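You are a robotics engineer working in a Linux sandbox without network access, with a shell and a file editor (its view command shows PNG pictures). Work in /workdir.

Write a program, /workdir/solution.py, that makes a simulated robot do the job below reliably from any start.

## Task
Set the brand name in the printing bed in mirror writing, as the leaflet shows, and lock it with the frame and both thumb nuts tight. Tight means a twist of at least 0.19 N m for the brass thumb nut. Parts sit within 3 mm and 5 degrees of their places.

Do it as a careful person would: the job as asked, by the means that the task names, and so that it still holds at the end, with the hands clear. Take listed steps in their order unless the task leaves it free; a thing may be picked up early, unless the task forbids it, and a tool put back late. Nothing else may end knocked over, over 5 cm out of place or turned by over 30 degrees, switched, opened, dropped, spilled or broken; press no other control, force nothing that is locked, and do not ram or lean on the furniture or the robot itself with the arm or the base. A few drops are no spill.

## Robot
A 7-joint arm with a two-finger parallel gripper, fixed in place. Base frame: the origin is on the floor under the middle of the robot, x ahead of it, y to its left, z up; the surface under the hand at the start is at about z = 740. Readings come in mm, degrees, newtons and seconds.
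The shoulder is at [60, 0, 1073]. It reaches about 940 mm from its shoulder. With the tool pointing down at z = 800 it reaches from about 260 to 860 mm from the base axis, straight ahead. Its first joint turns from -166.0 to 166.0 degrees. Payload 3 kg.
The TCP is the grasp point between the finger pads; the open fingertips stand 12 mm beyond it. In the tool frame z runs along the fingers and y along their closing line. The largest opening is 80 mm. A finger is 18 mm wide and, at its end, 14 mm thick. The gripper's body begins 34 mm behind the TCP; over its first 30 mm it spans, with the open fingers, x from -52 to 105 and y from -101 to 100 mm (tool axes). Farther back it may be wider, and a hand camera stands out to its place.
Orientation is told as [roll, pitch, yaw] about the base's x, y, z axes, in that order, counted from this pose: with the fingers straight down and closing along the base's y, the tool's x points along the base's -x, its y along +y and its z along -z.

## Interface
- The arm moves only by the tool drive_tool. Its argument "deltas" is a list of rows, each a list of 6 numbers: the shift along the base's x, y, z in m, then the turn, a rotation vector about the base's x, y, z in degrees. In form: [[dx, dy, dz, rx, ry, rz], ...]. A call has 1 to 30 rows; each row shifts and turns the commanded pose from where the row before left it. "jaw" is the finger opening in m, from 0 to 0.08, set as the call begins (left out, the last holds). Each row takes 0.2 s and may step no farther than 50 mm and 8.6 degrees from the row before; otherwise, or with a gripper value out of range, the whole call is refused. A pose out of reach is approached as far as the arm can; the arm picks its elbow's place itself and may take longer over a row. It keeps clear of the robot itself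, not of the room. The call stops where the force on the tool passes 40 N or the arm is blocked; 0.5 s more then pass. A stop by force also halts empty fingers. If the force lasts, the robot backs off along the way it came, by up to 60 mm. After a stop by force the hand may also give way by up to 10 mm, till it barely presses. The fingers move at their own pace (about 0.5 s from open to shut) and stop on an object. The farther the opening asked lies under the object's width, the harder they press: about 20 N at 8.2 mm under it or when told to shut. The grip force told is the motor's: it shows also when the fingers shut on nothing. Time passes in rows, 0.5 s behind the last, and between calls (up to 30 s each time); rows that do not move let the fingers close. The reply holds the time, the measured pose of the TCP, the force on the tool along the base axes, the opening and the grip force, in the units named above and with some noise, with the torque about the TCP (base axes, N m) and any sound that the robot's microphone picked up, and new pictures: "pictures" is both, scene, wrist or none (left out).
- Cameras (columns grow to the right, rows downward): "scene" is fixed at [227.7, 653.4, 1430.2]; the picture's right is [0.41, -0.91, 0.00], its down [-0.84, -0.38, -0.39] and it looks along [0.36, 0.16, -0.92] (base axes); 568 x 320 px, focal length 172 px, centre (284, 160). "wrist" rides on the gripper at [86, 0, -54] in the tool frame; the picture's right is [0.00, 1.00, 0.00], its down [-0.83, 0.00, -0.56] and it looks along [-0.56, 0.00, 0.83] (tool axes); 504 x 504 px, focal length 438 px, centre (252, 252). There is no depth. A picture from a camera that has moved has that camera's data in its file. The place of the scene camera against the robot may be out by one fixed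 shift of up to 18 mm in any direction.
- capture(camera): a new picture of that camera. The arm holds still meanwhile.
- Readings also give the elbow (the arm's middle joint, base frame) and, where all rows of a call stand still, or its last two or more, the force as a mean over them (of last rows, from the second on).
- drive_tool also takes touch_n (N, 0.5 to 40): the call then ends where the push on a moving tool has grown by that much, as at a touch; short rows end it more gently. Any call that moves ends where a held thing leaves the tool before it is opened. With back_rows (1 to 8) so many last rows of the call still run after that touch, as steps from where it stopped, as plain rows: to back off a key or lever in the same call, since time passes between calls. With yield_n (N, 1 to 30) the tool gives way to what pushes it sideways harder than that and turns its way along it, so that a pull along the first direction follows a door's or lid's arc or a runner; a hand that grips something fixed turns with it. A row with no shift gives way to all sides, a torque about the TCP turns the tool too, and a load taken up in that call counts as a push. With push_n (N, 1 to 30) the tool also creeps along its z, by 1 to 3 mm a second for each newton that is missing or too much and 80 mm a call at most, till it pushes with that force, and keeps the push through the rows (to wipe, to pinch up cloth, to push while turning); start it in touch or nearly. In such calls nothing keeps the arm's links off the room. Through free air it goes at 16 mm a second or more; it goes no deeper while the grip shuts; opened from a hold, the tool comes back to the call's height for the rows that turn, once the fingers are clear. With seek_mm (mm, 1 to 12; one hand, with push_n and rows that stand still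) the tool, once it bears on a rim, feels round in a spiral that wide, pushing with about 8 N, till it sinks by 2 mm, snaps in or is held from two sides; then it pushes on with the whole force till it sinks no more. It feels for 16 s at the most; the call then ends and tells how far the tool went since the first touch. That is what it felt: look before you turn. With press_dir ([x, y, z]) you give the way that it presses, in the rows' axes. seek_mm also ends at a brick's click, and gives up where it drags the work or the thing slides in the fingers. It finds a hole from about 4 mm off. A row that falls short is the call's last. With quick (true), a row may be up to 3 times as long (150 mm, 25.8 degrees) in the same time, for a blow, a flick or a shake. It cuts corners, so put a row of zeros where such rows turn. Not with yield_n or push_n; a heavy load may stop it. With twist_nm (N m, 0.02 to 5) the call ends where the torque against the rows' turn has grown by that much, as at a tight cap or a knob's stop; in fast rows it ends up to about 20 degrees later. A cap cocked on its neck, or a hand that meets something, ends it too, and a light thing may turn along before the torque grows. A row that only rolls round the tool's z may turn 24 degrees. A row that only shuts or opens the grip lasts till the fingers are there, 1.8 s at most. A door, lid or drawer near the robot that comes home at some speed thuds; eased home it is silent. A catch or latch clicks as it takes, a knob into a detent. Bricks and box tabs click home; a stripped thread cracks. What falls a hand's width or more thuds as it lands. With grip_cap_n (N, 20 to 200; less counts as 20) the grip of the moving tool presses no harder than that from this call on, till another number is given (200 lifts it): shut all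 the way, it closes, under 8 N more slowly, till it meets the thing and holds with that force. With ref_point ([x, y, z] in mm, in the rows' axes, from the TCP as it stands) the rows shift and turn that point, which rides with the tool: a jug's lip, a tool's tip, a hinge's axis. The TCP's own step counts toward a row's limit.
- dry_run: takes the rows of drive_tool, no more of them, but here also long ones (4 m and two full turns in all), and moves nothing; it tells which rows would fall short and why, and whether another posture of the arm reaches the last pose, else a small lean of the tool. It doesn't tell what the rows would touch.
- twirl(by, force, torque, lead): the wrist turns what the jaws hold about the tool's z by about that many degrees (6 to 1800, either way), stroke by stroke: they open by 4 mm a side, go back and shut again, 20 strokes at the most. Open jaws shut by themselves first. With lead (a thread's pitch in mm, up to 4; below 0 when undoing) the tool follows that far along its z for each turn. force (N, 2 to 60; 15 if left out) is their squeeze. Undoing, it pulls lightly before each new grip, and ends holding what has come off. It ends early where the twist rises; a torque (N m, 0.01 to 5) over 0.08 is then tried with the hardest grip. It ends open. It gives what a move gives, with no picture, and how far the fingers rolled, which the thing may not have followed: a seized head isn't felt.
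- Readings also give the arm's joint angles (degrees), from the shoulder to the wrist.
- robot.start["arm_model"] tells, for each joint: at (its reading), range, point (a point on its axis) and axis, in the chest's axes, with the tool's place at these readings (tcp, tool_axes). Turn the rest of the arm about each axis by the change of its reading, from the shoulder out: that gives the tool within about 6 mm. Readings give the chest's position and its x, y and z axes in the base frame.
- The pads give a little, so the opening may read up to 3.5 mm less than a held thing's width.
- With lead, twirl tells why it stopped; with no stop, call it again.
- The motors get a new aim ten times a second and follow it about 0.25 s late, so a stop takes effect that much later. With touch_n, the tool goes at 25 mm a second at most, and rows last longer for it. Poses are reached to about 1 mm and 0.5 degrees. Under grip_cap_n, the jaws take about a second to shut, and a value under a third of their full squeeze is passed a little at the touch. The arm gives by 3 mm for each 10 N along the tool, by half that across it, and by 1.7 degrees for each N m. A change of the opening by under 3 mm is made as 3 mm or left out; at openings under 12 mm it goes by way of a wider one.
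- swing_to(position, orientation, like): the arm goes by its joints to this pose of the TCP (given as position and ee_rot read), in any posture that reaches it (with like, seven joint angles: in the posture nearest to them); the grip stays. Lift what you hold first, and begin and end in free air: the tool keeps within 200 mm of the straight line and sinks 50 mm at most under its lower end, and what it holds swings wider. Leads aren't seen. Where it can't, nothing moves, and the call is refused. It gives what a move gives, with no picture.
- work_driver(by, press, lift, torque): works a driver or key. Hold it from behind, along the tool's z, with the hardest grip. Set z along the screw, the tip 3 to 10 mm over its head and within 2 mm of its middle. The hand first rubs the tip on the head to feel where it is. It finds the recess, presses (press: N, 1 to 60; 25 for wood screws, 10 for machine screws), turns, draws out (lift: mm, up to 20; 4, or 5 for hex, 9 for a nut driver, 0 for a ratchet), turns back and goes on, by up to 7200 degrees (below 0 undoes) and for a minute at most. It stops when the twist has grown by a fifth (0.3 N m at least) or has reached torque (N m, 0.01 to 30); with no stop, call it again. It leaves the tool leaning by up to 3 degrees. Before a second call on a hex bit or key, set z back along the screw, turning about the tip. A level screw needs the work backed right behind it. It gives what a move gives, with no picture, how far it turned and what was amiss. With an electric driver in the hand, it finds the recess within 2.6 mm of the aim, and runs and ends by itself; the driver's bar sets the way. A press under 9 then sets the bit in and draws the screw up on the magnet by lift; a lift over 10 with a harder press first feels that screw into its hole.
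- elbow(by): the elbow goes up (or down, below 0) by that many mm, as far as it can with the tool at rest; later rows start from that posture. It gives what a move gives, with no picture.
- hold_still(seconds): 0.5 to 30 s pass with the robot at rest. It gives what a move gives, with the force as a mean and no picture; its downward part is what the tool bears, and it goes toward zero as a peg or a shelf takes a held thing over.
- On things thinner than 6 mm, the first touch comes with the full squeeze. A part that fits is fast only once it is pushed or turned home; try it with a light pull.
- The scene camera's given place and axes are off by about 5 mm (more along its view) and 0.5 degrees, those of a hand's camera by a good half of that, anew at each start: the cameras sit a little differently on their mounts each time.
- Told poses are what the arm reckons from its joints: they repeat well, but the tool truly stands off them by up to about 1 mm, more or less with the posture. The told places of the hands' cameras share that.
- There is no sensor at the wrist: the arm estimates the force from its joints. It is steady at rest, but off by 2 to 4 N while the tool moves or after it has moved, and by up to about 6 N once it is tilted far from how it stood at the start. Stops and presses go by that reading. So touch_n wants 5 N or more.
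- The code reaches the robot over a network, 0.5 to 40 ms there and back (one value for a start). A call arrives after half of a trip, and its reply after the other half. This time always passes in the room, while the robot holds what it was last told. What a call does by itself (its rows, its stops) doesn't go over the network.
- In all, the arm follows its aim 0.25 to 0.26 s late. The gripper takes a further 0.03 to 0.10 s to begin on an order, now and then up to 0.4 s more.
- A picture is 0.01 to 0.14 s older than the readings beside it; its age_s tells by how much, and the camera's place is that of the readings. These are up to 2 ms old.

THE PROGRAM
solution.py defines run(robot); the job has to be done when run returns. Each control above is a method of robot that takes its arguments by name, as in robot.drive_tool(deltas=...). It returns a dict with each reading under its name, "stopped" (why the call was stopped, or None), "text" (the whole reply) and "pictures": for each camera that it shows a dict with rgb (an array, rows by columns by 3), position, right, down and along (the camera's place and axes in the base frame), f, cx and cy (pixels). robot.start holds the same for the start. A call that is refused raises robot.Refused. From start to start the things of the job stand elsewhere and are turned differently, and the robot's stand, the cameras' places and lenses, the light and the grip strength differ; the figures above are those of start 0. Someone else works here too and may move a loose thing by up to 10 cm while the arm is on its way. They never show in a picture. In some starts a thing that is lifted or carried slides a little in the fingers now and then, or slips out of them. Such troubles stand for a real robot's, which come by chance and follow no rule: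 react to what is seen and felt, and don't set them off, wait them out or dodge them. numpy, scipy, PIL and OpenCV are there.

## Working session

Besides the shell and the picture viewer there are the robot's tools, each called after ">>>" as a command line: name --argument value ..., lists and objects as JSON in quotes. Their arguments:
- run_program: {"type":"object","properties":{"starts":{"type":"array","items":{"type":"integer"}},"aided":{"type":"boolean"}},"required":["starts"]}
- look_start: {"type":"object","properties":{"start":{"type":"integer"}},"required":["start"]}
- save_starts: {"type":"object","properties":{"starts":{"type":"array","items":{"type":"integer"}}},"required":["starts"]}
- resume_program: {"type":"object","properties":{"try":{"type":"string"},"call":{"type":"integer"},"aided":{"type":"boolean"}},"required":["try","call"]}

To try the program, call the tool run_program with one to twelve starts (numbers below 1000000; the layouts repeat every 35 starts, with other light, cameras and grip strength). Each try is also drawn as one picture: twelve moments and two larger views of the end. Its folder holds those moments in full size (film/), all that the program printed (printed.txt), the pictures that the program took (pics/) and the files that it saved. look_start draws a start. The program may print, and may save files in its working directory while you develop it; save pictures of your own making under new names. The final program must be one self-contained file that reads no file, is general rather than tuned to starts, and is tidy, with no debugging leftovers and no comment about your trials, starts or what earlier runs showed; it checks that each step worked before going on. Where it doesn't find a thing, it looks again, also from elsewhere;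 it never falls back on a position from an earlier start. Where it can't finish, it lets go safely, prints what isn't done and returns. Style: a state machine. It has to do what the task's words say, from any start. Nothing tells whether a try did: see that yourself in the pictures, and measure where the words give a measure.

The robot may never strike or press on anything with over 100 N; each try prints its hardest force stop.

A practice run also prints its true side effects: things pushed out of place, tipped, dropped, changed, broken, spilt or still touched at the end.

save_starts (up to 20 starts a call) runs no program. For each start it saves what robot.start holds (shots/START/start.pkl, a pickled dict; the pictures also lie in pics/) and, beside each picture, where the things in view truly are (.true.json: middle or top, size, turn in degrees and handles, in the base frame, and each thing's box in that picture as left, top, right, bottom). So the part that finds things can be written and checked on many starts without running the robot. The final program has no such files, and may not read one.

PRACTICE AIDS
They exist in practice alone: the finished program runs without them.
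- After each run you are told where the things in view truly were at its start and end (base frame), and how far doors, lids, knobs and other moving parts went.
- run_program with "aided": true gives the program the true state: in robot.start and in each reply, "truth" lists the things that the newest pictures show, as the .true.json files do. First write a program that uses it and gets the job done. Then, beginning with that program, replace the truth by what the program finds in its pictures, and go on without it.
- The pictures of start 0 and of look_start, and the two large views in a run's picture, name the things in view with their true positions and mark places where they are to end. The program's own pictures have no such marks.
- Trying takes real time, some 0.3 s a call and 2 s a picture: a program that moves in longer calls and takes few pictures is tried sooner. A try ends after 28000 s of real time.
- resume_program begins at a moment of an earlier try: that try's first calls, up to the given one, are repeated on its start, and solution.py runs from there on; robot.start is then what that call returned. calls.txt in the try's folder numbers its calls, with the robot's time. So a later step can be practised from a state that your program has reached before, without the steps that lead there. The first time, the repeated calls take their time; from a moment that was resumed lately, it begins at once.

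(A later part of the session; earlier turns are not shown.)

```bash
cd /workdir; cat src/p1_shapes.py
```

```text
"""Sets the brand name in the printing bed in mirror writing and locks it with frame and nuts.

Lengths are in mm, angles in degrees, and a pose is a 4 x 4 matrix in the base frame.

The hand frame lies in the TCP. Its z points from the fingers up to the wrist, its y along the
closing line and its x away from the wrist camera. The frame of a part lies in the middle of its
underside. The bed's y points away from its yellow strip, and a letter's y to the letter's head.
"""
import enum
import itertools
from collections import Counter, namedtuple

import cv2
import numpy as np
from numpy.linalg import inv, norm
from scipy.spatial.transform import Rotation


# ---------------------------------------------------------------------------------------------
# Geometry
# ---------------------------------------------------------------------------------------------

def pose(x=0.0, y=0.0, z=0.0, yaw=0.0, pitch=0.0, roll=0.0):
    matrix = np.eye(4)
    matrix[:3, :3] = Rotation.from_euler("xyz", [roll, pitch, yaw], degrees=True).as_matrix()
    matrix[:3, 3] = x, y, z
    return matrix


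def nudge(step):
    """The pose of a small shift (three numbers) and turn (three more)."""
    matrix = np.eye(4)
    matrix[:3, :3] = Rotation.from_rotvec(step[3:6], degrees=True).as_matrix()
    matrix[:3, 3] = step[:3]
    return matrix


def apply(matrix, points):
    return np.asarray(points, float) @ matrix[:3, :3].T + matrix[:3, 3]


def raised(matrix, by):
    return pose(z=by) @ matrix


def wrap(angle):
    return (angle + 180.0) % 360.0 - 180.0


def yaw_of(matrix):
    return np.degrees(np.arctan2(matrix[1, 0], matrix[0, 0]))


def tilt_of(matrix):
    return np.degrees(np.arccos(np.clip(matrix[2, 2], -1.0, 1.0)))


def turn_between(first, second):
    return Rotation.from_matrix(second[:3, :3] @ first[:3, :3].T).as_rotvec(degrees=True)


def step_between(first, second):
    """The nudge that takes the first pose to the second, in the first one's axes."""
    change = inv(first) @ second
    return np.r_[change[:3, 3], turn_between(np.eye(4), change)]


def apart(first, second):
    """The level distance between two poses."""
    return norm(first[:2, 3] - second[:2, 3])


def rectangle(half_x, half_y, x=0.0, y=0.0):
    return [(x - half_x, y - half_y), (x + half_x, y - half_y),
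            (x + half_x, y + half_y), (x - half_x, y + half_y)]


def arc(x, y, radius, first, last, count):
    angles = np.radians(np.linspace(first, last, count))
    return list(zip(x + radius * np.cos(angles), y + radius * np.sin(angles)))


def circle(radius, x=0.0, count=24):
    return arc(x, 0.0, radius, 0, 360, count + 1)[:-1]


def mirrored(right_half):
    return right_half + [(-x, y) for x, y in reversed(right_half) if x]


def box(half_x, half_y, bottom, top, x=0.0, y=0.0):
    return np.array([(x - half_x, y - half_y, bottom), (x + half_x, y + half_y, top)])


def corners(boxes):
    return np.array([corner for low_high in boxes for corner in itertools.product(*low_high.T)])


def hidden_by(boxes, points, eye):
    """Which points the boxes hide from the eye."""
    hidden = np.zeros(len(points), bool)
    rays = eye - points + 1e-9
    for low, high in boxes:
        ends = np.stack([low + 0.1 - points, high - 0.1 - points]) / rays
        enter, leave = ends.min(0).max(1), ends.max(0).min(1)
        hidden |= (enter < leave) & (leave > 0)
    return hidden


# ---------------------------------------------------------------------------------------------
# The parts of the kit
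# ---------------------------------------------------------------------------------------------

BRAND = "MARLICOT"              # in the leaflet's order, from the bed's +x end on
SYMMETRIC = "IO"                # these read the same when turned half round
WIDTH = dict(M=30.0, A=25.8, R=22.9, L=20.0, I=12.6, C=21.9, O=24.4, T=21.0)
FOOT_LENGTH, FOOT_TOP = 44.0, 10.5
BODY_LENGTH, BODY_TOP, GLYPH_TOP = 36.0, 29.2, 32.0

BED_LENGTH, BED_WIDTH, BED_UNDERSIDE, BED_TOP = 304.0, 72.0, 2.5, 22.0
POCKET_LENGTH, POCKET_WIDTH, POCKET_FLOOR = 182.4, 45.6, 12.0
STRIP_LENGTH, STRIP_WIDTH = 80.0, 6.0
STUD_X, STUD_TOP, THREAD_PITCH = 130.0, 38.0, 1.0

FRAME_LENGTH, FRAME_WIDTH, FRAME_THICKNESS = 292.0, 56.0, 5.0
WINDOW_LENGTH, WINDOW_WIDTH, HOLE_RADIUS = 184.4, 38.6, 3.7
FRAME_SEAT = POCKET_FLOOR + FOOT_TOP

NUT_RADIUS, NUT_BORE, NUT_COLLAR, NUT_HEIGHT = 12.5, 3.2, 3.4, 14.0
COLLAR_RADIUS = 8.0
NUT_SEAT = FRAME_SEAT + FRAME_THICKNESS
NUT_START = STUD_TOP - 5.2      # a nut slips this far down its stud before the thread takes

LEAFLET_WIDTH, LEAFLET_LENGTH, LEAFLET_LEAN, LEAFLET_DEPTH = 420.0, 301.0, 30.0, 195.0

# The mirrored letters as seen from above; outlines run anticlockwise and holes clockwise.
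GLYPHS = dict(
    M=[mirrored([(0.85, -10.4), (8.5, 4.4), (8.5, -14), (13.05, -14), (13.05, 14), (8.25, 14),
                 (0, -1.9)])],
    A=[mirrored([(4.7, -8.3), (6.3, -14), (10.9, -14), (3.7, 14)]),
       [(0, 9.6), (3.55, -3.7), (-3.55, -3.7)]],
    R=[[(4.85, -14), (9.5, -14), (9.5, 14)] + arc(-0.9, 5.5, 8.55, 90, 250, 9)
       + [(-9.3, -14), (-4.3, -14), (1.4, -3.05), (4.85, -3.05)],
       [(4.85, 9.4), (4.85, 1.6)] + arc(-0.9, 5.5, 3.9, 270, 90, 7)],
    L=[[(-8, -14), (8, -14), (8, 14), (3.4, 14), (3.4, -9.4), (-8, -9.4)]],
    I=[rectangle(2.3, 14)],
    C=[arc(-0.15, -4.9, 9.05, -164, 0, 10) + arc(-0.15, 4.9, 9.05, 0, 164, 10)
       + arc(-0.15, 4.9, 4.4, 164, 0, 8) + arc(-0.15, -4.9, 4.4, 0, -164, 8)],
    O=[arc(0, 3.8, 10.2, 0, 180, 11) + arc(0, -3.8, 10.2, 180, 360, 11),
       arc(0, -3.8, 5.6, 360, 180, 9) + arc(0, 3.8, 5.6, 180, 0, 9)],
    T=[mirrored([(2.3, -14), (2.3, 9.4), (8.5, 9.4), (8.5, 14)])],
)

# The step in colour that is met on crossing an edge outward.
ANY = np.zeros(3)
BRIGHTER = np.array([1.0, 1.0, 1.0]) / np.sqrt(3)
LESS_RED = np.array([-1.0, 2.0, -1.0]) / np.sqrt(6)
LESS_YELLOW = np.array([-1.0, -1.0, 2.0]) / np.sqrt(6)
LESS_WARM = np.array([-1.0, 0.0, 1.0]) / np.sqrt(2)


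class Prism:
    """An upright prism, told by the edges that a camera sees of it.

    The colour steps are those of its top edge where the wall under it is hidden (rim) or seen
    (crease), of the lower edge of a seen wall (base) and of its upright outline (side). An edge
    with the step None is not used.
    """

    def __init__(self, outline, bottom, top, spacing, rim=None, crease=None, base=None, side=None):
        self.outline = np.array(outline, float)
        self.bottom, self.top, self.spacing = bottom, top, spacing
        self.rim, self.crease, self.base, self.side = rim, crease, base, side
        runs = np.roll(self.outline, -1, 0) - self.outline
        lengths = norm(runs, axis=1)
        self.normals = np.c_[runs[:, 1], -runs[:, 0]] / lengths[:, None]
        counts = np.maximum(1, (lengths / spacing).astype(int))
        self.wall = np.repeat(np.arange(len(runs)), counts)
        shares = np.concatenate([(np.arange(count) + 0.5) / count for count in counts])
        self.points = self.outline[self.wall] + runs[self.wall] * shares[:, None]

    def edges(self, eye):
        """Rows of point, direction and colour step; outward is to the direction's right."""
        offset = ((eye[:2] - self.outline) * self.normals).sum(1)
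        normals = self.normals[self.wall]
        directions = np.c_[-normals[:, 1], normals[:, 0], np.zeros(len(normals))]
        seen = offset[self.wall] > 0
        reach = norm(np.c_[self.points, np.full(len(seen), self.top)] - eye, axis=1)
        plain = offset[self.wall] * (self.top - self.bottom) / reach ** 2 > 0.006
        rows = [np.empty((0, 9))]
        for step, chosen, z in ((self.rim, ~seen, self.top), (self.crease, plain, self.top),
                                (self.base, seen if self.crease is None else plain, self.bottom)):
            if step is not None:
                rows.append(np.c_[self.points, np.full(len(seen), z), directions,
                                  np.tile(step, (len(seen), 1))][chosen])
        if self.side is not None:
            heights = np.arange(self.bottom + 1.0, self.top - 0.5, self.spacing)
            for corner, before, after in zip(self.outline, np.roll(offset, 1) > 0, offset > 0):
                if before != after:
                    rows.append([[*corner, z, 0, 0, 1 if before else -1, *self.side]
                                 for z in heights])
        return np.vstack(rows)


class Shape:
    """Prisms that give a thing's edges, boxes that give its bulk, and boxes that hide edges.

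    Its solids are the corners of the convex pieces that make up its silhouette.
    """

    def __init__(self, prisms, boxes, screens=(), solids=None, glyph=()):
        self.prisms, self.boxes, self.screens, self.glyph = prisms, boxes, screens, glyph
        self.solids = solids or [corners([part]) for part in boxes]
        self.outline = np.vstack([np.empty((0, 3)), *self.solids, *glyph])

    def edges(self, eye):
        rows = np.vstack([prism.edges(eye) for prism in self.prisms])
        return rows[~hidden_by(self.screens, rows[:, :3], eye)]

    def behind(self, screens):
        """The same shape with further boxes that may hide its edges."""
        return Shape(self.prisms, self.boxes, [*self.screens, *screens])


def extruded(outline, *levels):
    return np.array([(x, y, z) for z in levels for x, y in outline])


def glyph_prisms(letter):
    return [Prism(loop, BODY_TOP, GLYPH_TOP, 0.7, rim=LESS_RED, base=LESS_RED)
            for loop in GLYPHS[letter]]


def block_shape(letter):
    half = WIDTH[letter] / 2
    wood = dict(spacing=1.0, rim=LESS_WARM, side=LESS_WARM)
    foot, body = box(half, FOOT_LENGTH / 2, 0, FOOT_TOP), box(half, BODY_LENGTH / 2, 0, BODY_TOP)
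    return Shape([Prism(rectangle(half, FOOT_LENGTH / 2), 0, FOOT_TOP, base=LESS_WARM, **wood),
                  Prism(rectangle(half, BODY_LENGTH / 2), FOOT_TOP, BODY_TOP, **wood),
                  *glyph_prisms(letter)],
                 [foot, box(half, BODY_LENGTH / 2, 0, GLYPH_TOP)], [foot, body],
                 [corners([foot]), corners([body])],
                 [extruded(loop, z) for z in (BODY_TOP, GLYPH_TOP) for loop in GLYPHS[letter]])


def bed_shape():
    half_x, half_y = BED_LENGTH / 2, BED_WIDTH / 2
    pocket = rectangle(POCKET_LENGTH / 2, POCKET_WIDTH / 2)[::-1]
    strip = rectangle(STRIP_LENGTH / 2, STRIP_WIDTH / 2, y=STRIP_WIDTH / 2 - half_y)
    rail = (BED_WIDTH - POCKET_WIDTH) / 4
    end = (BED_LENGTH - POCKET_LENGTH) / 4
    walls = [box(half_x, rail, 0, BED_TOP, y=side * (half_y - rail)) for side in (-1, 1)]
    walls += [box(end, half_y, 0, BED_TOP, x=side * (half_x - end)) for side in (-1, 1)]
    studs = [box(4, 4, 0, STUD_TOP, x=side * STUD_X) for side in (-1, 1)]
    return Shape([Prism(rectangle(half_x, half_y), BED_UNDERSIDE, BED_TOP, 2.5,
                        rim=BRIGHTER, crease=-BRIGHTER),
                  Prism(pocket, POCKET_FLOOR, BED_TOP, 2.5, crease=-BRIGHTER, base=BRIGHTER),
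                  Prism(strip, BED_TOP, BED_TOP, 1.5, rim=LESS_YELLOW, base=LESS_YELLOW)],
                 [box(half_x, half_y, 0, POCKET_FLOOR), *walls, *studs], walls)


def frame_shape():
    half_x, half_y = FRAME_LENGTH / 2, FRAME_WIDTH / 2
    window = rectangle(WINDOW_LENGTH / 2, WINDOW_WIDTH / 2)[::-1]
    holes = [circle(HOLE_RADIUS, side * STUD_X, 16)[::-1] for side in (-1, 1)]
    return Shape([Prism(loop, 0, FRAME_THICKNESS, 2.0, rim=ANY, crease=ANY, base=ANY)
                  for loop in (rectangle(half_x, half_y), window)]
                 + [Prism(loop, 0, FRAME_THICKNESS, 0.7, rim=-BRIGHTER) for loop in holes],
                 [box(half_x, half_y, 0, FRAME_THICKNESS)])


def leaflet_shape():
    """The printed sheet, in a frame whose y runs up the sheet from its lower edge."""
    sheet = rectangle(LEAFLET_WIDTH / 2, LEAFLET_LENGTH / 2, y=LEAFLET_LENGTH / 2)
    return Shape([Prism(sheet, 0, 0, 5.0, rim=-BRIGHTER, base=-BRIGHTER)],
                 [box(LEAFLET_WIDTH / 2, LEAFLET_LENGTH / 2, -3, 0, y=LEAFLET_LENGTH / 2)])


NUTS = ("first nut", "second nut")
BED, LEAFLET = bed_shape(), leaflet_shape()
NUT = Shape([Prism(circle(NUT_RADIUS, count=36), NUT_COLLAR, NUT_HEIGHT, 1.0,
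                   rim=LESS_YELLOW, crease=ANY, base=LESS_YELLOW),
             Prism(circle(NUT_BORE, count=16)[::-1], 0, NUT_HEIGHT - 0.5, 0.5,
                   rim=-BRIGHTER, crease=-BRIGHTER)],
            [box(NUT_RADIUS, NUT_RADIUS, 0, NUT_HEIGHT)],
            solids=[extruded(circle(NUT_RADIUS, count=12), NUT_COLLAR, NUT_HEIGHT),
                    extruded(circle(COLLAR_RADIUS, count=12), 0, NUT_COLLAR)])
SHAPES = {**{letter: block_shape(letter) for letter in BRAND}, "frame": frame_shape(),
          **{nut: NUT for nut in NUTS}}
FACES = {letter: Shape(glyph_prisms(letter), []) for letter in BRAND}
```

```bash
cd /workdir; cat src/p2_vision.py
```

```text
# ---------------------------------------------------------------------------------------------
# Pictures and fitting shapes to them
# ---------------------------------------------------------------------------------------------

FINGER_TIP, FINGER_HALF_WIDTH, FINGER_THICKNESS = 12.0, 9.0, 14.0

Fit = namedtuple("Fit", "pose matched shown")   # shares of the edges: matched, and in view


def hand_pose(reading):
    return pose(*reading["position"], *reading["ee_rot"][::-1])


def finger_boxes(opening, margin=0.0):
    """Each finger as its slim end and two steps of its thicker root."""
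    steps = ((FINGER_THICKNESS, -FINGER_TIP, 8.0), (20.0, 8.0, 20.0), (27.0, 20.0, 34.0))
    return [box(FINGER_HALF_WIDTH + margin, thickness / 2 + margin, bottom, top,
                y=side * (opening + thickness) / 2)
            for side in (-1, 1) for thickness, bottom, top in steps]


class Camera:
    """The wrist camera; its mount is its pose in the hand frame."""

    def __init__(self, reading):
        picture = reading["pictures"]["wrist"]
        eye = np.eye(4)
        axes = np.array([picture["right"], picture["down"], picture["along"]], float).T
        eye[:3, :3] = Rotation.from_matrix(axes).as_matrix()
        eye[:3, 3] = picture["position"]
        self.told_mount = self.mount = inv(hand_pose(reading)) @ eye
        self.focal = picture["f"]
        self.centre = np.array([picture["cx"], picture["cy"]]) - 0.5

    def project(self, points):
        return self.focal * points[..., :2] / np.maximum(points[..., 2:], 1.0) + self.centre


class View:
    """A wrist picture with the hand's pose, and which of its pixels the hand leaves open."""

    def __init__(self, reading, camera, held_corners=None):
        self.camera = camera
        self.hand = hand_pose(reading)
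        self.rgb = cv2.GaussianBlur(reading["pictures"]["wrist"]["rgb"].astype(np.float32),
                                    (0, 0), 0.7)
        self.whole = np.zeros(self.rgb.shape[:2], np.uint8)
        self.whole[3:-3, 3:-3] = 1
        self.open = self.whole.copy()
        for finger in finger_boxes(reading["grip_width"], margin=2.0):
            self.cover(self.open, corners([finger + [[0, 0, -2], [0, 0, 0]]]))
        if held_corners is not None:
            self.cover(self.open, held_corners)

    def cover(self, mask, points_in_hand):
        pixels = self.camera.project(apply(inv(self.camera.mount), points_in_hand))
        cv2.fillConvexPoly(mask, cv2.convexHull(np.round(pixels).astype(np.int32)), 0)

    def cover_thing(self, mask, shape, place, margin):
        for part in shape.boxes:
            self.cover(mask, apply(inv(self.hand) @ place, corners([part + [[-margin], [margin]]])))

    @property
    def eye(self):
        return self.hand @ self.camera.mount

    def project(self, points):
        return self.camera.project(apply(inv(self.eye), points))

    def cast(self, pixels, z):
        """Where the rays of these pixels meet the level z."""
        flat = (np.asarray(pixels, float) - self.camera.centre) / self.camera.focal
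        rays = np.concatenate([flat, np.ones_like(flat[..., :1])], -1) @ self.eye[:3, :3].T
        return self.eye[:3, 3] + rays * (z - self.eye[2, 3]) / np.minimum(rays[..., 2:], -0.05)

    def shows(self, points):
        return sample(self.open, self.project(points), cv2.INTER_NEAREST) > 0


def sample(image, pixels, how=cv2.INTER_LINEAR):
    """The image's values at these pixels; zero outside of it."""
    flat = np.asarray(pixels, np.float32).reshape(-1, 2)
    padded = np.zeros((len(flat) // 1024 + 1, 1024, 2), np.float32)
    padded.reshape(-1, 2)[:len(flat)] = np.clip(flat, -10, 10000)
    values = cv2.remap(image, padded, None, how).reshape(-1, *image.shape[2:])
    return values[:len(flat)].reshape(np.shape(pixels)[:-1] + image.shape[2:])


def projected_edges(view, shape, in_camera, mask):
    """The shape's edges that are in view: points, pixels, outward normals and colour steps."""
    rows = shape.edges(inv(in_camera)[:3, 3])
    pixels = view.camera.project(apply(in_camera, rows[:, :3]))
    ahead = view.camera.project(apply(in_camera, rows[:, :3] + 0.1 * rows[:, 3:6])) - pixels
    normals = np.c_[-ahead[:, 1], ahead[:, 0]] / (norm(ahead, axis=1)[:, None] + 1e-9)
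    shown = sample(mask, pixels, cv2.INTER_NEAREST) > 0
    return (rows[shown, :3], pixels[shown], normals[shown], rows[shown, 6:],
            shown.sum() / max(len(rows), 1))


def edge_strengths(view, pixels, normals, steps, offsets):
    """How plainly the picture shows each edge's colour step at these offsets along its normal."""
    along = np.c_[-normals[:, 1], normals[:, 0]]
    line = pixels[:, None] + offsets[None, :, None] * normals[:, None]
    change = sum(side * sample(view.rgb, line + (0.6 * side * normals + k * along)[:, None])
                 for side in (-1, 1) for k in (-1.2, 0, 1.2)) / 3.6
    return np.where(steps.any(1)[:, None], (change * steps[:, None]).sum(-1), norm(change, axis=-1))


def match_edges(view, shape, in_camera, radius, mask):
    """Seeks each edge point within the radius: points, found pixels, normals, and the counts."""
    points, pixels, normals, steps, shown = projected_edges(view, shape, in_camera, mask)
    offsets = np.arange(-radius - 0.5, radius + 0.75, 0.5)
    strength = edge_strengths(view, pixels, normals, steps, offsets)
    before, here, after = strength[:, :-2], strength[:, 1:-1], strength[:, 2:]
    merit = np.where((here >= before) & (here > after) & (here > 2.5), np.sqrt(np.abs(here)), 0)
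    best = np.argmax(merit * np.exp(-(offsets[1:-1] / radius) ** 2), 1)
    each = np.arange(len(best)), best
    found = merit[each] > 0
    bend = np.minimum(before[each] - 2 * here[each] + after[each], -1e-6)
    offset = offsets[1:-1][best] + 0.25 * (before[each] - after[each]) / bend
    targets = pixels + normals * offset[:, None]
    return points[found], targets[found], normals[found], len(points), shown


def align(views, shape, placing, spread, radii, held=False, start=None):
    """Adjusts the numbers that placing(numbers, view) turns into the shape's pose in the camera.

    spread is how far each number may be expected from zero. Gives the numbers, the share of the
    edges in view that the pictures bear out, and the largest share of edges in any view.
    """
    spread = np.asarray(spread, float)
    numbers = np.zeros(len(spread)) if start is None else np.array(start, float)
    free = np.flatnonzero(spread)

    def misses(values):
        return np.concatenate([
            ((view.camera.project(apply(placing(values, view), points)) - targets) * normals).sum(1)
            for view, (points, targets, normals, _, _) in zip(views, matches)])

    for radius in radii:
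        matches = [match_edges(view, shape, placing(numbers, view), radius,
                               view.whole if held else view.open) for view in views]
        miss = misses(numbers)
        slopes = np.array([(misses(numbers + 0.01 * unit) - miss) / 0.01
                           for unit in np.eye(len(spread))[free]]).T
        step = np.zeros(len(free))
        for scale in (radius / 2, radius / 3, radius / 4, radius / 5, radius / 5):
            weights = 0.3 / (1 + ((miss + slopes @ step) / scale) ** 2)
            step = -np.linalg.solve(
                slopes.T @ (slopes * weights[:, None]) + np.diag(spread[free] ** -2),
                slopes.T @ (weights * miss) + numbers[free] / spread[free] ** 2)
        numbers[free] += step
    sought = sum(match[3] for match in matches)
    matched = (np.abs(misses(numbers)) < 1.0).sum() / max(sought, 1)
    return numbers, matched, max(match[4] for match in matches)


def fit(views, shape, guess, spread, radii=(8, 5, 3, 2, 2)):
    """Refines a thing's pose; spread is the doubt about its shift and turn, in its own axes."""
    numbers, matched, shown = align(
        views, shape, lambda step, view: inv(view.eye) @ guess @ nudge(step), spread, radii)
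    return Fit(guess @ nudge(numbers), matched, shown)


def fit_held(view, shape, guess, spread):
    """Refines the pose of a held thing; the pose and the spread are in the hand frame."""
    numbers, matched, shown = align(
        [view], shape, lambda step, _: inv(view.camera.mount) @ nudge(step) @ guess, spread,
        (16, 10, 6, 4, 2, 2), held=True)
    return Fit(nudge(numbers) @ guess, matched, shown)


def calibrate(views, bed, height_spread):
    """Refines the camera's mount together with the bed's pose, from views of several sides."""
    camera = views[0].camera
    start = np.r_[np.zeros(6), step_between(camera.told_mount, camera.mount)]

    def placing(numbers, view):
        return inv(view.hand @ camera.told_mount @ nudge(numbers[6:])) @ bed @ nudge(numbers[:6])

    spread = (6, 6, height_spread, 0, 0, 2, 3, 3, 5, 0.3, 0.3, 0.3)
    numbers, matched, shown = align(views, BED, placing, spread, (12, 8, 5, 3, 2, 2), start=start)
    camera.mount = camera.told_mount @ nudge(numbers[6:])
    return Fit(bed @ nudge(numbers[:6]), matched, shown)


def edge_score(views, shape, guess, slack):
    """How well the pictures show the shape's edges within slack pixels of a rough pose."""
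    scores = [[0.0] * 20]
    for view in views:
        _, pixels, normals, steps, _ = projected_edges(view, shape, inv(view.eye) @ guess, view.open)
        strength = edge_strengths(view, pixels, normals, steps, np.arange(-slack, slack + 0.5))
        scores.append(np.clip(strength.max(1) / 10.0, 0, 1))
    return np.concatenate(scores).mean()


def blobs(mask, least):
    """The pixels of each connected patch of the mask that has at least so many."""
    count, labels, stats, _ = cv2.connectedComponentsWithStats(mask.astype(np.uint8))
    return [np.argwhere(labels == k)[:, ::-1] for k in range(1, count) if stats[k, 4] >= least]


def whole_blobs(mask, view, least):
    """Those blobs that are cut off neither by the picture's border nor by the hand."""
    inner = cv2.erode(view.open, np.ones((3, 3)))
    return [pixels for pixels in blobs(mask & (view.open > 0), least)
            if inner[pixels[:, 1], pixels[:, 0]].all()]
```

```bash
cd /workdir; cat src/p3_find.py
```

```text
# ---------------------------------------------------------------------------------------------
# Finding things
# ---------------------------------------------------------------------------------------------

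def find_bed(view, table, shape):
    """The bed, found by its yellow strip, or None."""
    red, green, blue = view.rgb.transpose(2, 0, 1)
    yellow = (green - blue > 0.35 * green + 15) & (green > 0.75 * red) & (green < 1.15 * red)
    fits = []
    for pixels in blobs(yellow & (view.open > 0), 60):
        points = view.cast(pixels, table + BED_TOP)[:, :2].astype(np.float32)
        (x, y), sides, angle = cv2.minAreaRect(points)
        if abs(max(sides) - STRIP_LENGTH) > 15 or min(sides) > 25:
            continue
        for turn in (0, 180):
            strip = pose(x, y, table, angle + turn + (90 if sides[0] < sides[1] else 0))
            guess = strip @ pose(y=BED_WIDTH / 2 + min(sides) / 2 - STRIP_WIDTH)
            fits.append(fit([view], shape, guess, (8, 8, 4, 0, 0, 3), (12, 8, 5, 3, 2, 2)))
    fits = [found for found in fits if found.matched > 0.6 and found.shown > 0.5]
    return max(fits, key=lambda found: found.matched).pose if fits else None


def find_leaflet(view, bed):
    """The leaflet's sheet, which leans back somewhere behind the bed, or None."""
    def sheet(x, y, yaw):
        return bed @ pose(x, y, 4.0, yaw, roll=90.0 - LEAFLET_LEAN)

    def score(place):
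        return edge_score([view], LEAFLET, sheet(*place), 4)

    rows = sorted(itertools.product([0], range(150, 360, 7), range(-20, 21, 2)), key=score)
    places = sorted(((x, y, yaw) for _, y, yaw in rows[-6:] for x in range(-180, 181, 8)),
                    key=lambda place: score((place[0], place[1] + place[0] * np.tan(
                        np.radians(place[2])), place[2])))
    fits = [fit([view], LEAFLET, sheet(x, y + x * np.tan(np.radians(yaw)), yaw),
                (10, 3, 10, 0.5, 3, 2), (10, 6, 4, 2, 2)) for x, y, yaw in places[-5:]]
    best = max(fits, key=lambda found: found.matched)
    return best.pose if best.matched > 0.55 else None


PATCH = np.stack(np.meshgrid(*[np.arange(-22.0, 23.0)] * 2), -1)


def unit_pattern(patch):
    pattern = cv2.GaussianBlur(patch.astype(np.float32), (0, 0), 1.0).ravel()
    return (pattern - pattern.mean()) / (norm(pattern - pattern.mean()) + 1e-9)


def glyph_templates():
    """Each letter at each turn, about its centroid: (letter, yaw, centroid) and the patterns."""
    keys, patterns = [], []
    for letter, loops in GLYPHS.items():
        drawing = np.zeros((400, 400), np.uint8)
        cv2.fillPoly(drawing, [np.int32(np.array(loop) * 10 + 200) for loop in loops], 1)
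        centroid = np.argwhere(drawing).mean(0)[::-1] / 10 - 20
        for yaw in range(0, 180 if letter in SYMMETRIC else 360, 6):
            points = PATCH @ pose(yaw=yaw)[:2, :2] + centroid
            keys.append((letter, yaw, centroid))
            patterns.append(unit_pattern(sample(drawing, points * 10 + 200)))
    return keys, np.array(patterns)


GLYPH_KEYS, GLYPH_PATTERNS = glyph_templates()


def find_blocks(view, table):
    """The upright letter blocks in the view, as (letter, fit)."""
    red = view.rgb @ np.float32([1, -2, 1]) > 0.2 * view.rgb.sum(-1) + 5
    face = (BODY_TOP + GLYPH_TOP) / 2
    found = []
    for pixels in whole_blobs(red, view, 50):
        points = view.cast(pixels, table + face)
        if not 22 < max(cv2.minAreaRect(points[:, :2].astype(np.float32))[1]) < 45:
            continue
        alone = np.zeros(red.shape, np.float32)
        alone[pixels[:, 1], pixels[:, 0]] = 1
        middle = points.mean(0)
        patch = sample(alone, view.project(middle + np.dstack([PATCH, 0 * PATCH[..., 0]])))
        likeness = GLYPH_PATTERNS @ unit_pattern(patch)
        if likeness.max() > 0.7:
            letter, yaw, centroid = GLYPH_KEYS[np.argmax(likeness)]
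            guess = pose(*middle[:2], table, yaw) @ pose(*-centroid)
            found.append((letter, fit([view], SHAPES[letter], guess, (3, 3, 0.3, 0, 0, 5),
                                      (5, 3, 2, 2))))
    return [(letter, best) for letter, best in found if best.matched > 0.5 and best.shown > 0.7]


def dark_holes(view, z):
    """Small dark spots on a plain ground at about this level, as (point, colour of the ground)."""
    middle = view.cast(view.camera.centre, z)
    steps = np.arange(-320.0, 321.0)
    points = middle + np.dstack([*np.meshgrid(steps, steps), np.zeros((len(steps),) * 2)])
    pixels = view.project(points).astype(np.float32)
    level = cv2.remap(view.rgb, pixels, None, cv2.INTER_LINEAR)
    radius = norm(PATCH[12:-12, 12:-12], axis=-1)
    core, ring = radius < 2.5, (radius > 6) & (radius < 9.5)
    grey = level.mean(-1)
    depth = 1 - (cv2.filter2D(grey, -1, core / core.sum()) + 8) / (
        cv2.erode(grey, ring.astype(np.uint8)) + 8)
    ground = cv2.filter2D(level, -1, ring / ring.sum())
    peaks = (depth > 0.15) & (depth == cv2.dilate(depth, np.ones((13, 13))))
    return [(point, colour) for point, colour in zip(points[peaks], ground[peaks])
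            if view.shows(point)]


def brassy(colour):
    red, green, blue = colour
    return green - blue > 0.08 * green + 10 and green > 0.6 * red


def find_nuts(view, z):
    """The nuts that lie flat on this level."""
    fits = [fit([view], NUT, pose(*point[:2], z), (3, 3, 0.3, 0, 0, 0), (5, 3, 2, 2))
            for point, colour in dark_holes(view, z + NUT_HEIGHT - 1) if brassy(colour)]
    return [found for found in fits if found.matched > 0.6 and found.shown > 0.7]


def find_frame(views, table):
    """The frame, found by its two holes; it may lie flat, askew or on something."""
    level = table + 15
    holes = []
    for point, _ in itertools.chain(*(dark_holes(view, level) for view in views)):
        if all(norm(point - other) > 4 for other in holes):
            holes.append(point)
    guesses = []
    for first, second in itertools.combinations(holes, 2):
        if abs(norm(second - first) - 2 * STUD_X) < 15:
            yaw = np.degrees(np.arctan2(*(second - first)[1::-1]))
            guesses += [pose(*(first + second) / 2, yaw, 0, roll) @ pose(z=-FRAME_THICKNESS)
                        for roll in (-30, -15, 0, 15, 30)]
    guesses.sort(key=lambda guess: -edge_score(views, SHAPES["frame"], guess, 5))
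    fits = [fit(views, SHAPES["frame"], guess, (8, 8, 10, 12, 4, 3), (10, 8, 6, 4, 3, 2, 2))
            for guess in guesses[:5]]
    return max(fits, key=lambda found: found.matched, default=None)


# The kinds of colour, and what a pixel of each kind counts in the four zones of a silhouette:
# outside, in a ring round it, on its body and on its glyph.
OTHER, WOOD, RED, BRASS, HIDDEN = range(5)
BLOCK_MERITS = [(0, 0, -2, -2), (0, -1, 2, -2), (0, -1, -1, 4), (0, 0, 0, -2), (0, 0, 0, 0)]
NUT_MERITS = [(0, 0, -1, 0), (0, -1, 1, 0), (0, 0, -2, 0), (0, -2, 2, 0), (0, 0, 0, 0)]
QUARTER_TURNS = [nudge([0, 0, 0, *turn])
                 for turn in Rotation.create_group("O").as_rotvec(degrees=True)]


def colour_kinds(view, known):
    """The kind of each pixel's colour; warm ones that the known things account for are hidden."""
    red, green, blue = np.log(view.rgb + 10).transpose(2, 0, 1)
    redness, yellowness = (step - np.median(step) for step in (red - green, green - blue))
    warm = (redness + yellowness > 0.35) & (redness > 0.05)
    untold = view.open.copy()
    for shape, place in known:
        if shape not in (BED, SHAPES["frame"]):
            view.cover_thing(untold, shape, place, 1.0)
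    return np.select([(view.open == 0) | warm & (untold == 0), ~warm, redness > yellowness + 0.3,
                      yellowness > 0.65], [HIDDEN, OTHER, RED, BRASS], WOOD).astype(np.uint8)


class Silhouettes:
    """Finds a block or a nut that lies anyhow, by the colours that several views show."""

    def __init__(self, views, shape, known, table):
        self.views, self.shape, self.table = views, shape, table
        self.kinds = [colour_kinds(view, known) for view in views]
        self.cameras = [inv(view.eye) for view in views]
        self.merits = np.array(NUT_MERITS if shape is NUT else BLOCK_MERITS)
        self.middle = pose(z=shape.outline[:, 2].max() / 2)
        self.random = np.random.default_rng(0)

    def lumps(self, near, reach, searched):
        """The likeliest points for the part's middle near a point, but not near searched ones."""
        steps = np.arange(-reach, reach, 4.0)
        cells = np.stack(np.meshgrid(near[0] + steps, near[1] + steps,
                                     self.table + np.arange(7.0, 65.0, 6.0)), -1).reshape(-1, 3)
        total, count = np.zeros((2, len(cells)))
        for view, kinds in zip(self.views, self.kinds):
            merit = np.float32(self.merits[:, 2:].max(1).clip(-2, 2))[kinds]
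            pixels = view.project(cells)
            total += sample(cv2.GaussianBlur(merit, (0, 0), 5), pixels)
            count += sample(view.open, pixels, cv2.INTER_NEAREST)
        score = np.where(count >= 2, total / (count + 0.5), 0)
        for point in searched:
            score[norm(cells - point, axis=1) < 50] = 0
        for _ in range(6):
            if score.max() > 0.4:
                best = cells[np.argmax(score)]
                score[norm((cells - best) * (1, 1, 0.5), axis=1) < 25] = 0
                yield best

    def likeness(self, place):
        """How well the views bear out this pose of the part; about 1 at best."""
        merit, areas = 0.0, []
        cuts = np.cumsum([len(points) for points in (*self.shape.solids, *self.shape.glyph)])
        for view, camera, kinds in zip(self.views, self.cameras, self.kinds):
            in_camera = camera @ place
            pixels = view.camera.project(apply(in_camera, self.shape.outline))
            low, high = np.int32(pixels.min(0)) - 6, np.int32(pixels.max(0)) + 8
            if low.min() < 0 or (high > kinds.shape[::-1]).any():
                continue
            *pieces, _ = np.split(np.int32((pixels - low) * 8), cuts)
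            hulls = [cv2.convexHull(piece) for piece in pieces[:len(self.shape.solids)]]
            loops = pieces[len(hulls):]
            layers = [([hull], 2) for hull in hulls]
            glyph = [(loops[:len(loops) // 2], 3), (loops[len(loops) // 2:], 3)] if loops else []
            faces_eye = -in_camera[:3, 3] @ in_camera[:3, 2] > BODY_TOP
            zones = cv2.polylines(np.zeros((high - low)[::-1], np.uint8), hulls, True, 1, 9, shift=3)
            for outlines, zone in layers + glyph if faces_eye else glyph + layers:
                cv2.fillPoly(zones, outlines, zone, shift=3)
            counts = cv2.calcHist([kinds[low[1]:high[1], low[0]:high[0]], zones], [0, 1], None,
                                  [5, 4], [0, 5, 0, 4]) * (in_camera[2, 3] / 300) ** 2
            merit += (counts * self.merits).sum()
            areas.append(2 * counts[:, 2:].sum())
        sunk = max(0.0, self.table - 0.5 - apply(place, self.shape.outline)[:, 2].min())
        return merit / sum(areas) - 0.03 * sunk if len(areas) >= 2 else -1.0

    def moved(self, place, step):
        return place @ self.middle @ step @ inv(self.middle)

    def improved(self, places, count, steps, size):
        """The best of the poses, each improved by random steps, the best first."""
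        scored = []
        for place in sorted(places, key=self.likeness)[-count:]:
            best = self.likeness(place)
            for step in self.random.normal(size=(steps, 6)) * size * (1, 1, 1, 3, 3, 3):
                trial = self.moved(place, nudge(step * (self.random.random(6) < 0.5)))
                likeness = self.likeness(trial)
                if likeness > best:
                    best, place = likeness, trial
            scored.append((best, len(scored), place))
        return [place for _, _, place in sorted(scored, reverse=True)]

    def find(self, near, reach, searched=()):
        """The part's pose within reach of a point, or None."""
        found, best = None, 0.5
        for point in self.lumps(near, reach, searched):
            places = [pose(*point, yaw) @ turn @ inv(self.middle)
                      for yaw in range(0, 90, 15) for turn in QUARTER_TURNS]
            places = self.improved(self.improved(places, 24, 30, 3.0), 4, 100, 2.0)
            places += [self.moved(places[0], turn) for turn in QUARTER_TURNS]
            place = self.improved(self.improved(places, 20, 50, 1.5), 4, 200, 0.7)[0]
            if self.likeness(place) > best:
                found, best = place, self.likeness(place)
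            if best > 0.85:
                break
        return found


def clutter_votes(view, known):
    """How much each pixel speaks for an unknown thing; known holds (shape, pose) of the others."""
    told = view.open.copy()
    for shape, place in known:
        view.cover_thing(told, shape, place, 5.0)
    votes = np.float32(-0.7) * (view.open > told)
    if told.mean() > 0.25:
        shade = np.log(view.rgb + 10)
        shade -= np.median(shade[told > 0], axis=0)
        light = shade.mean(-1)
        plain = (norm(shade - light[..., None], axis=-1) < 0.15) & (light > -0.8)
        votes[plain & (told > 0)] = -100
        for pixels in whole_blobs(~plain & (told > 0), view, 20):
            votes[pixels[:, 1], pixels[:, 0]] = 1
    return votes
```

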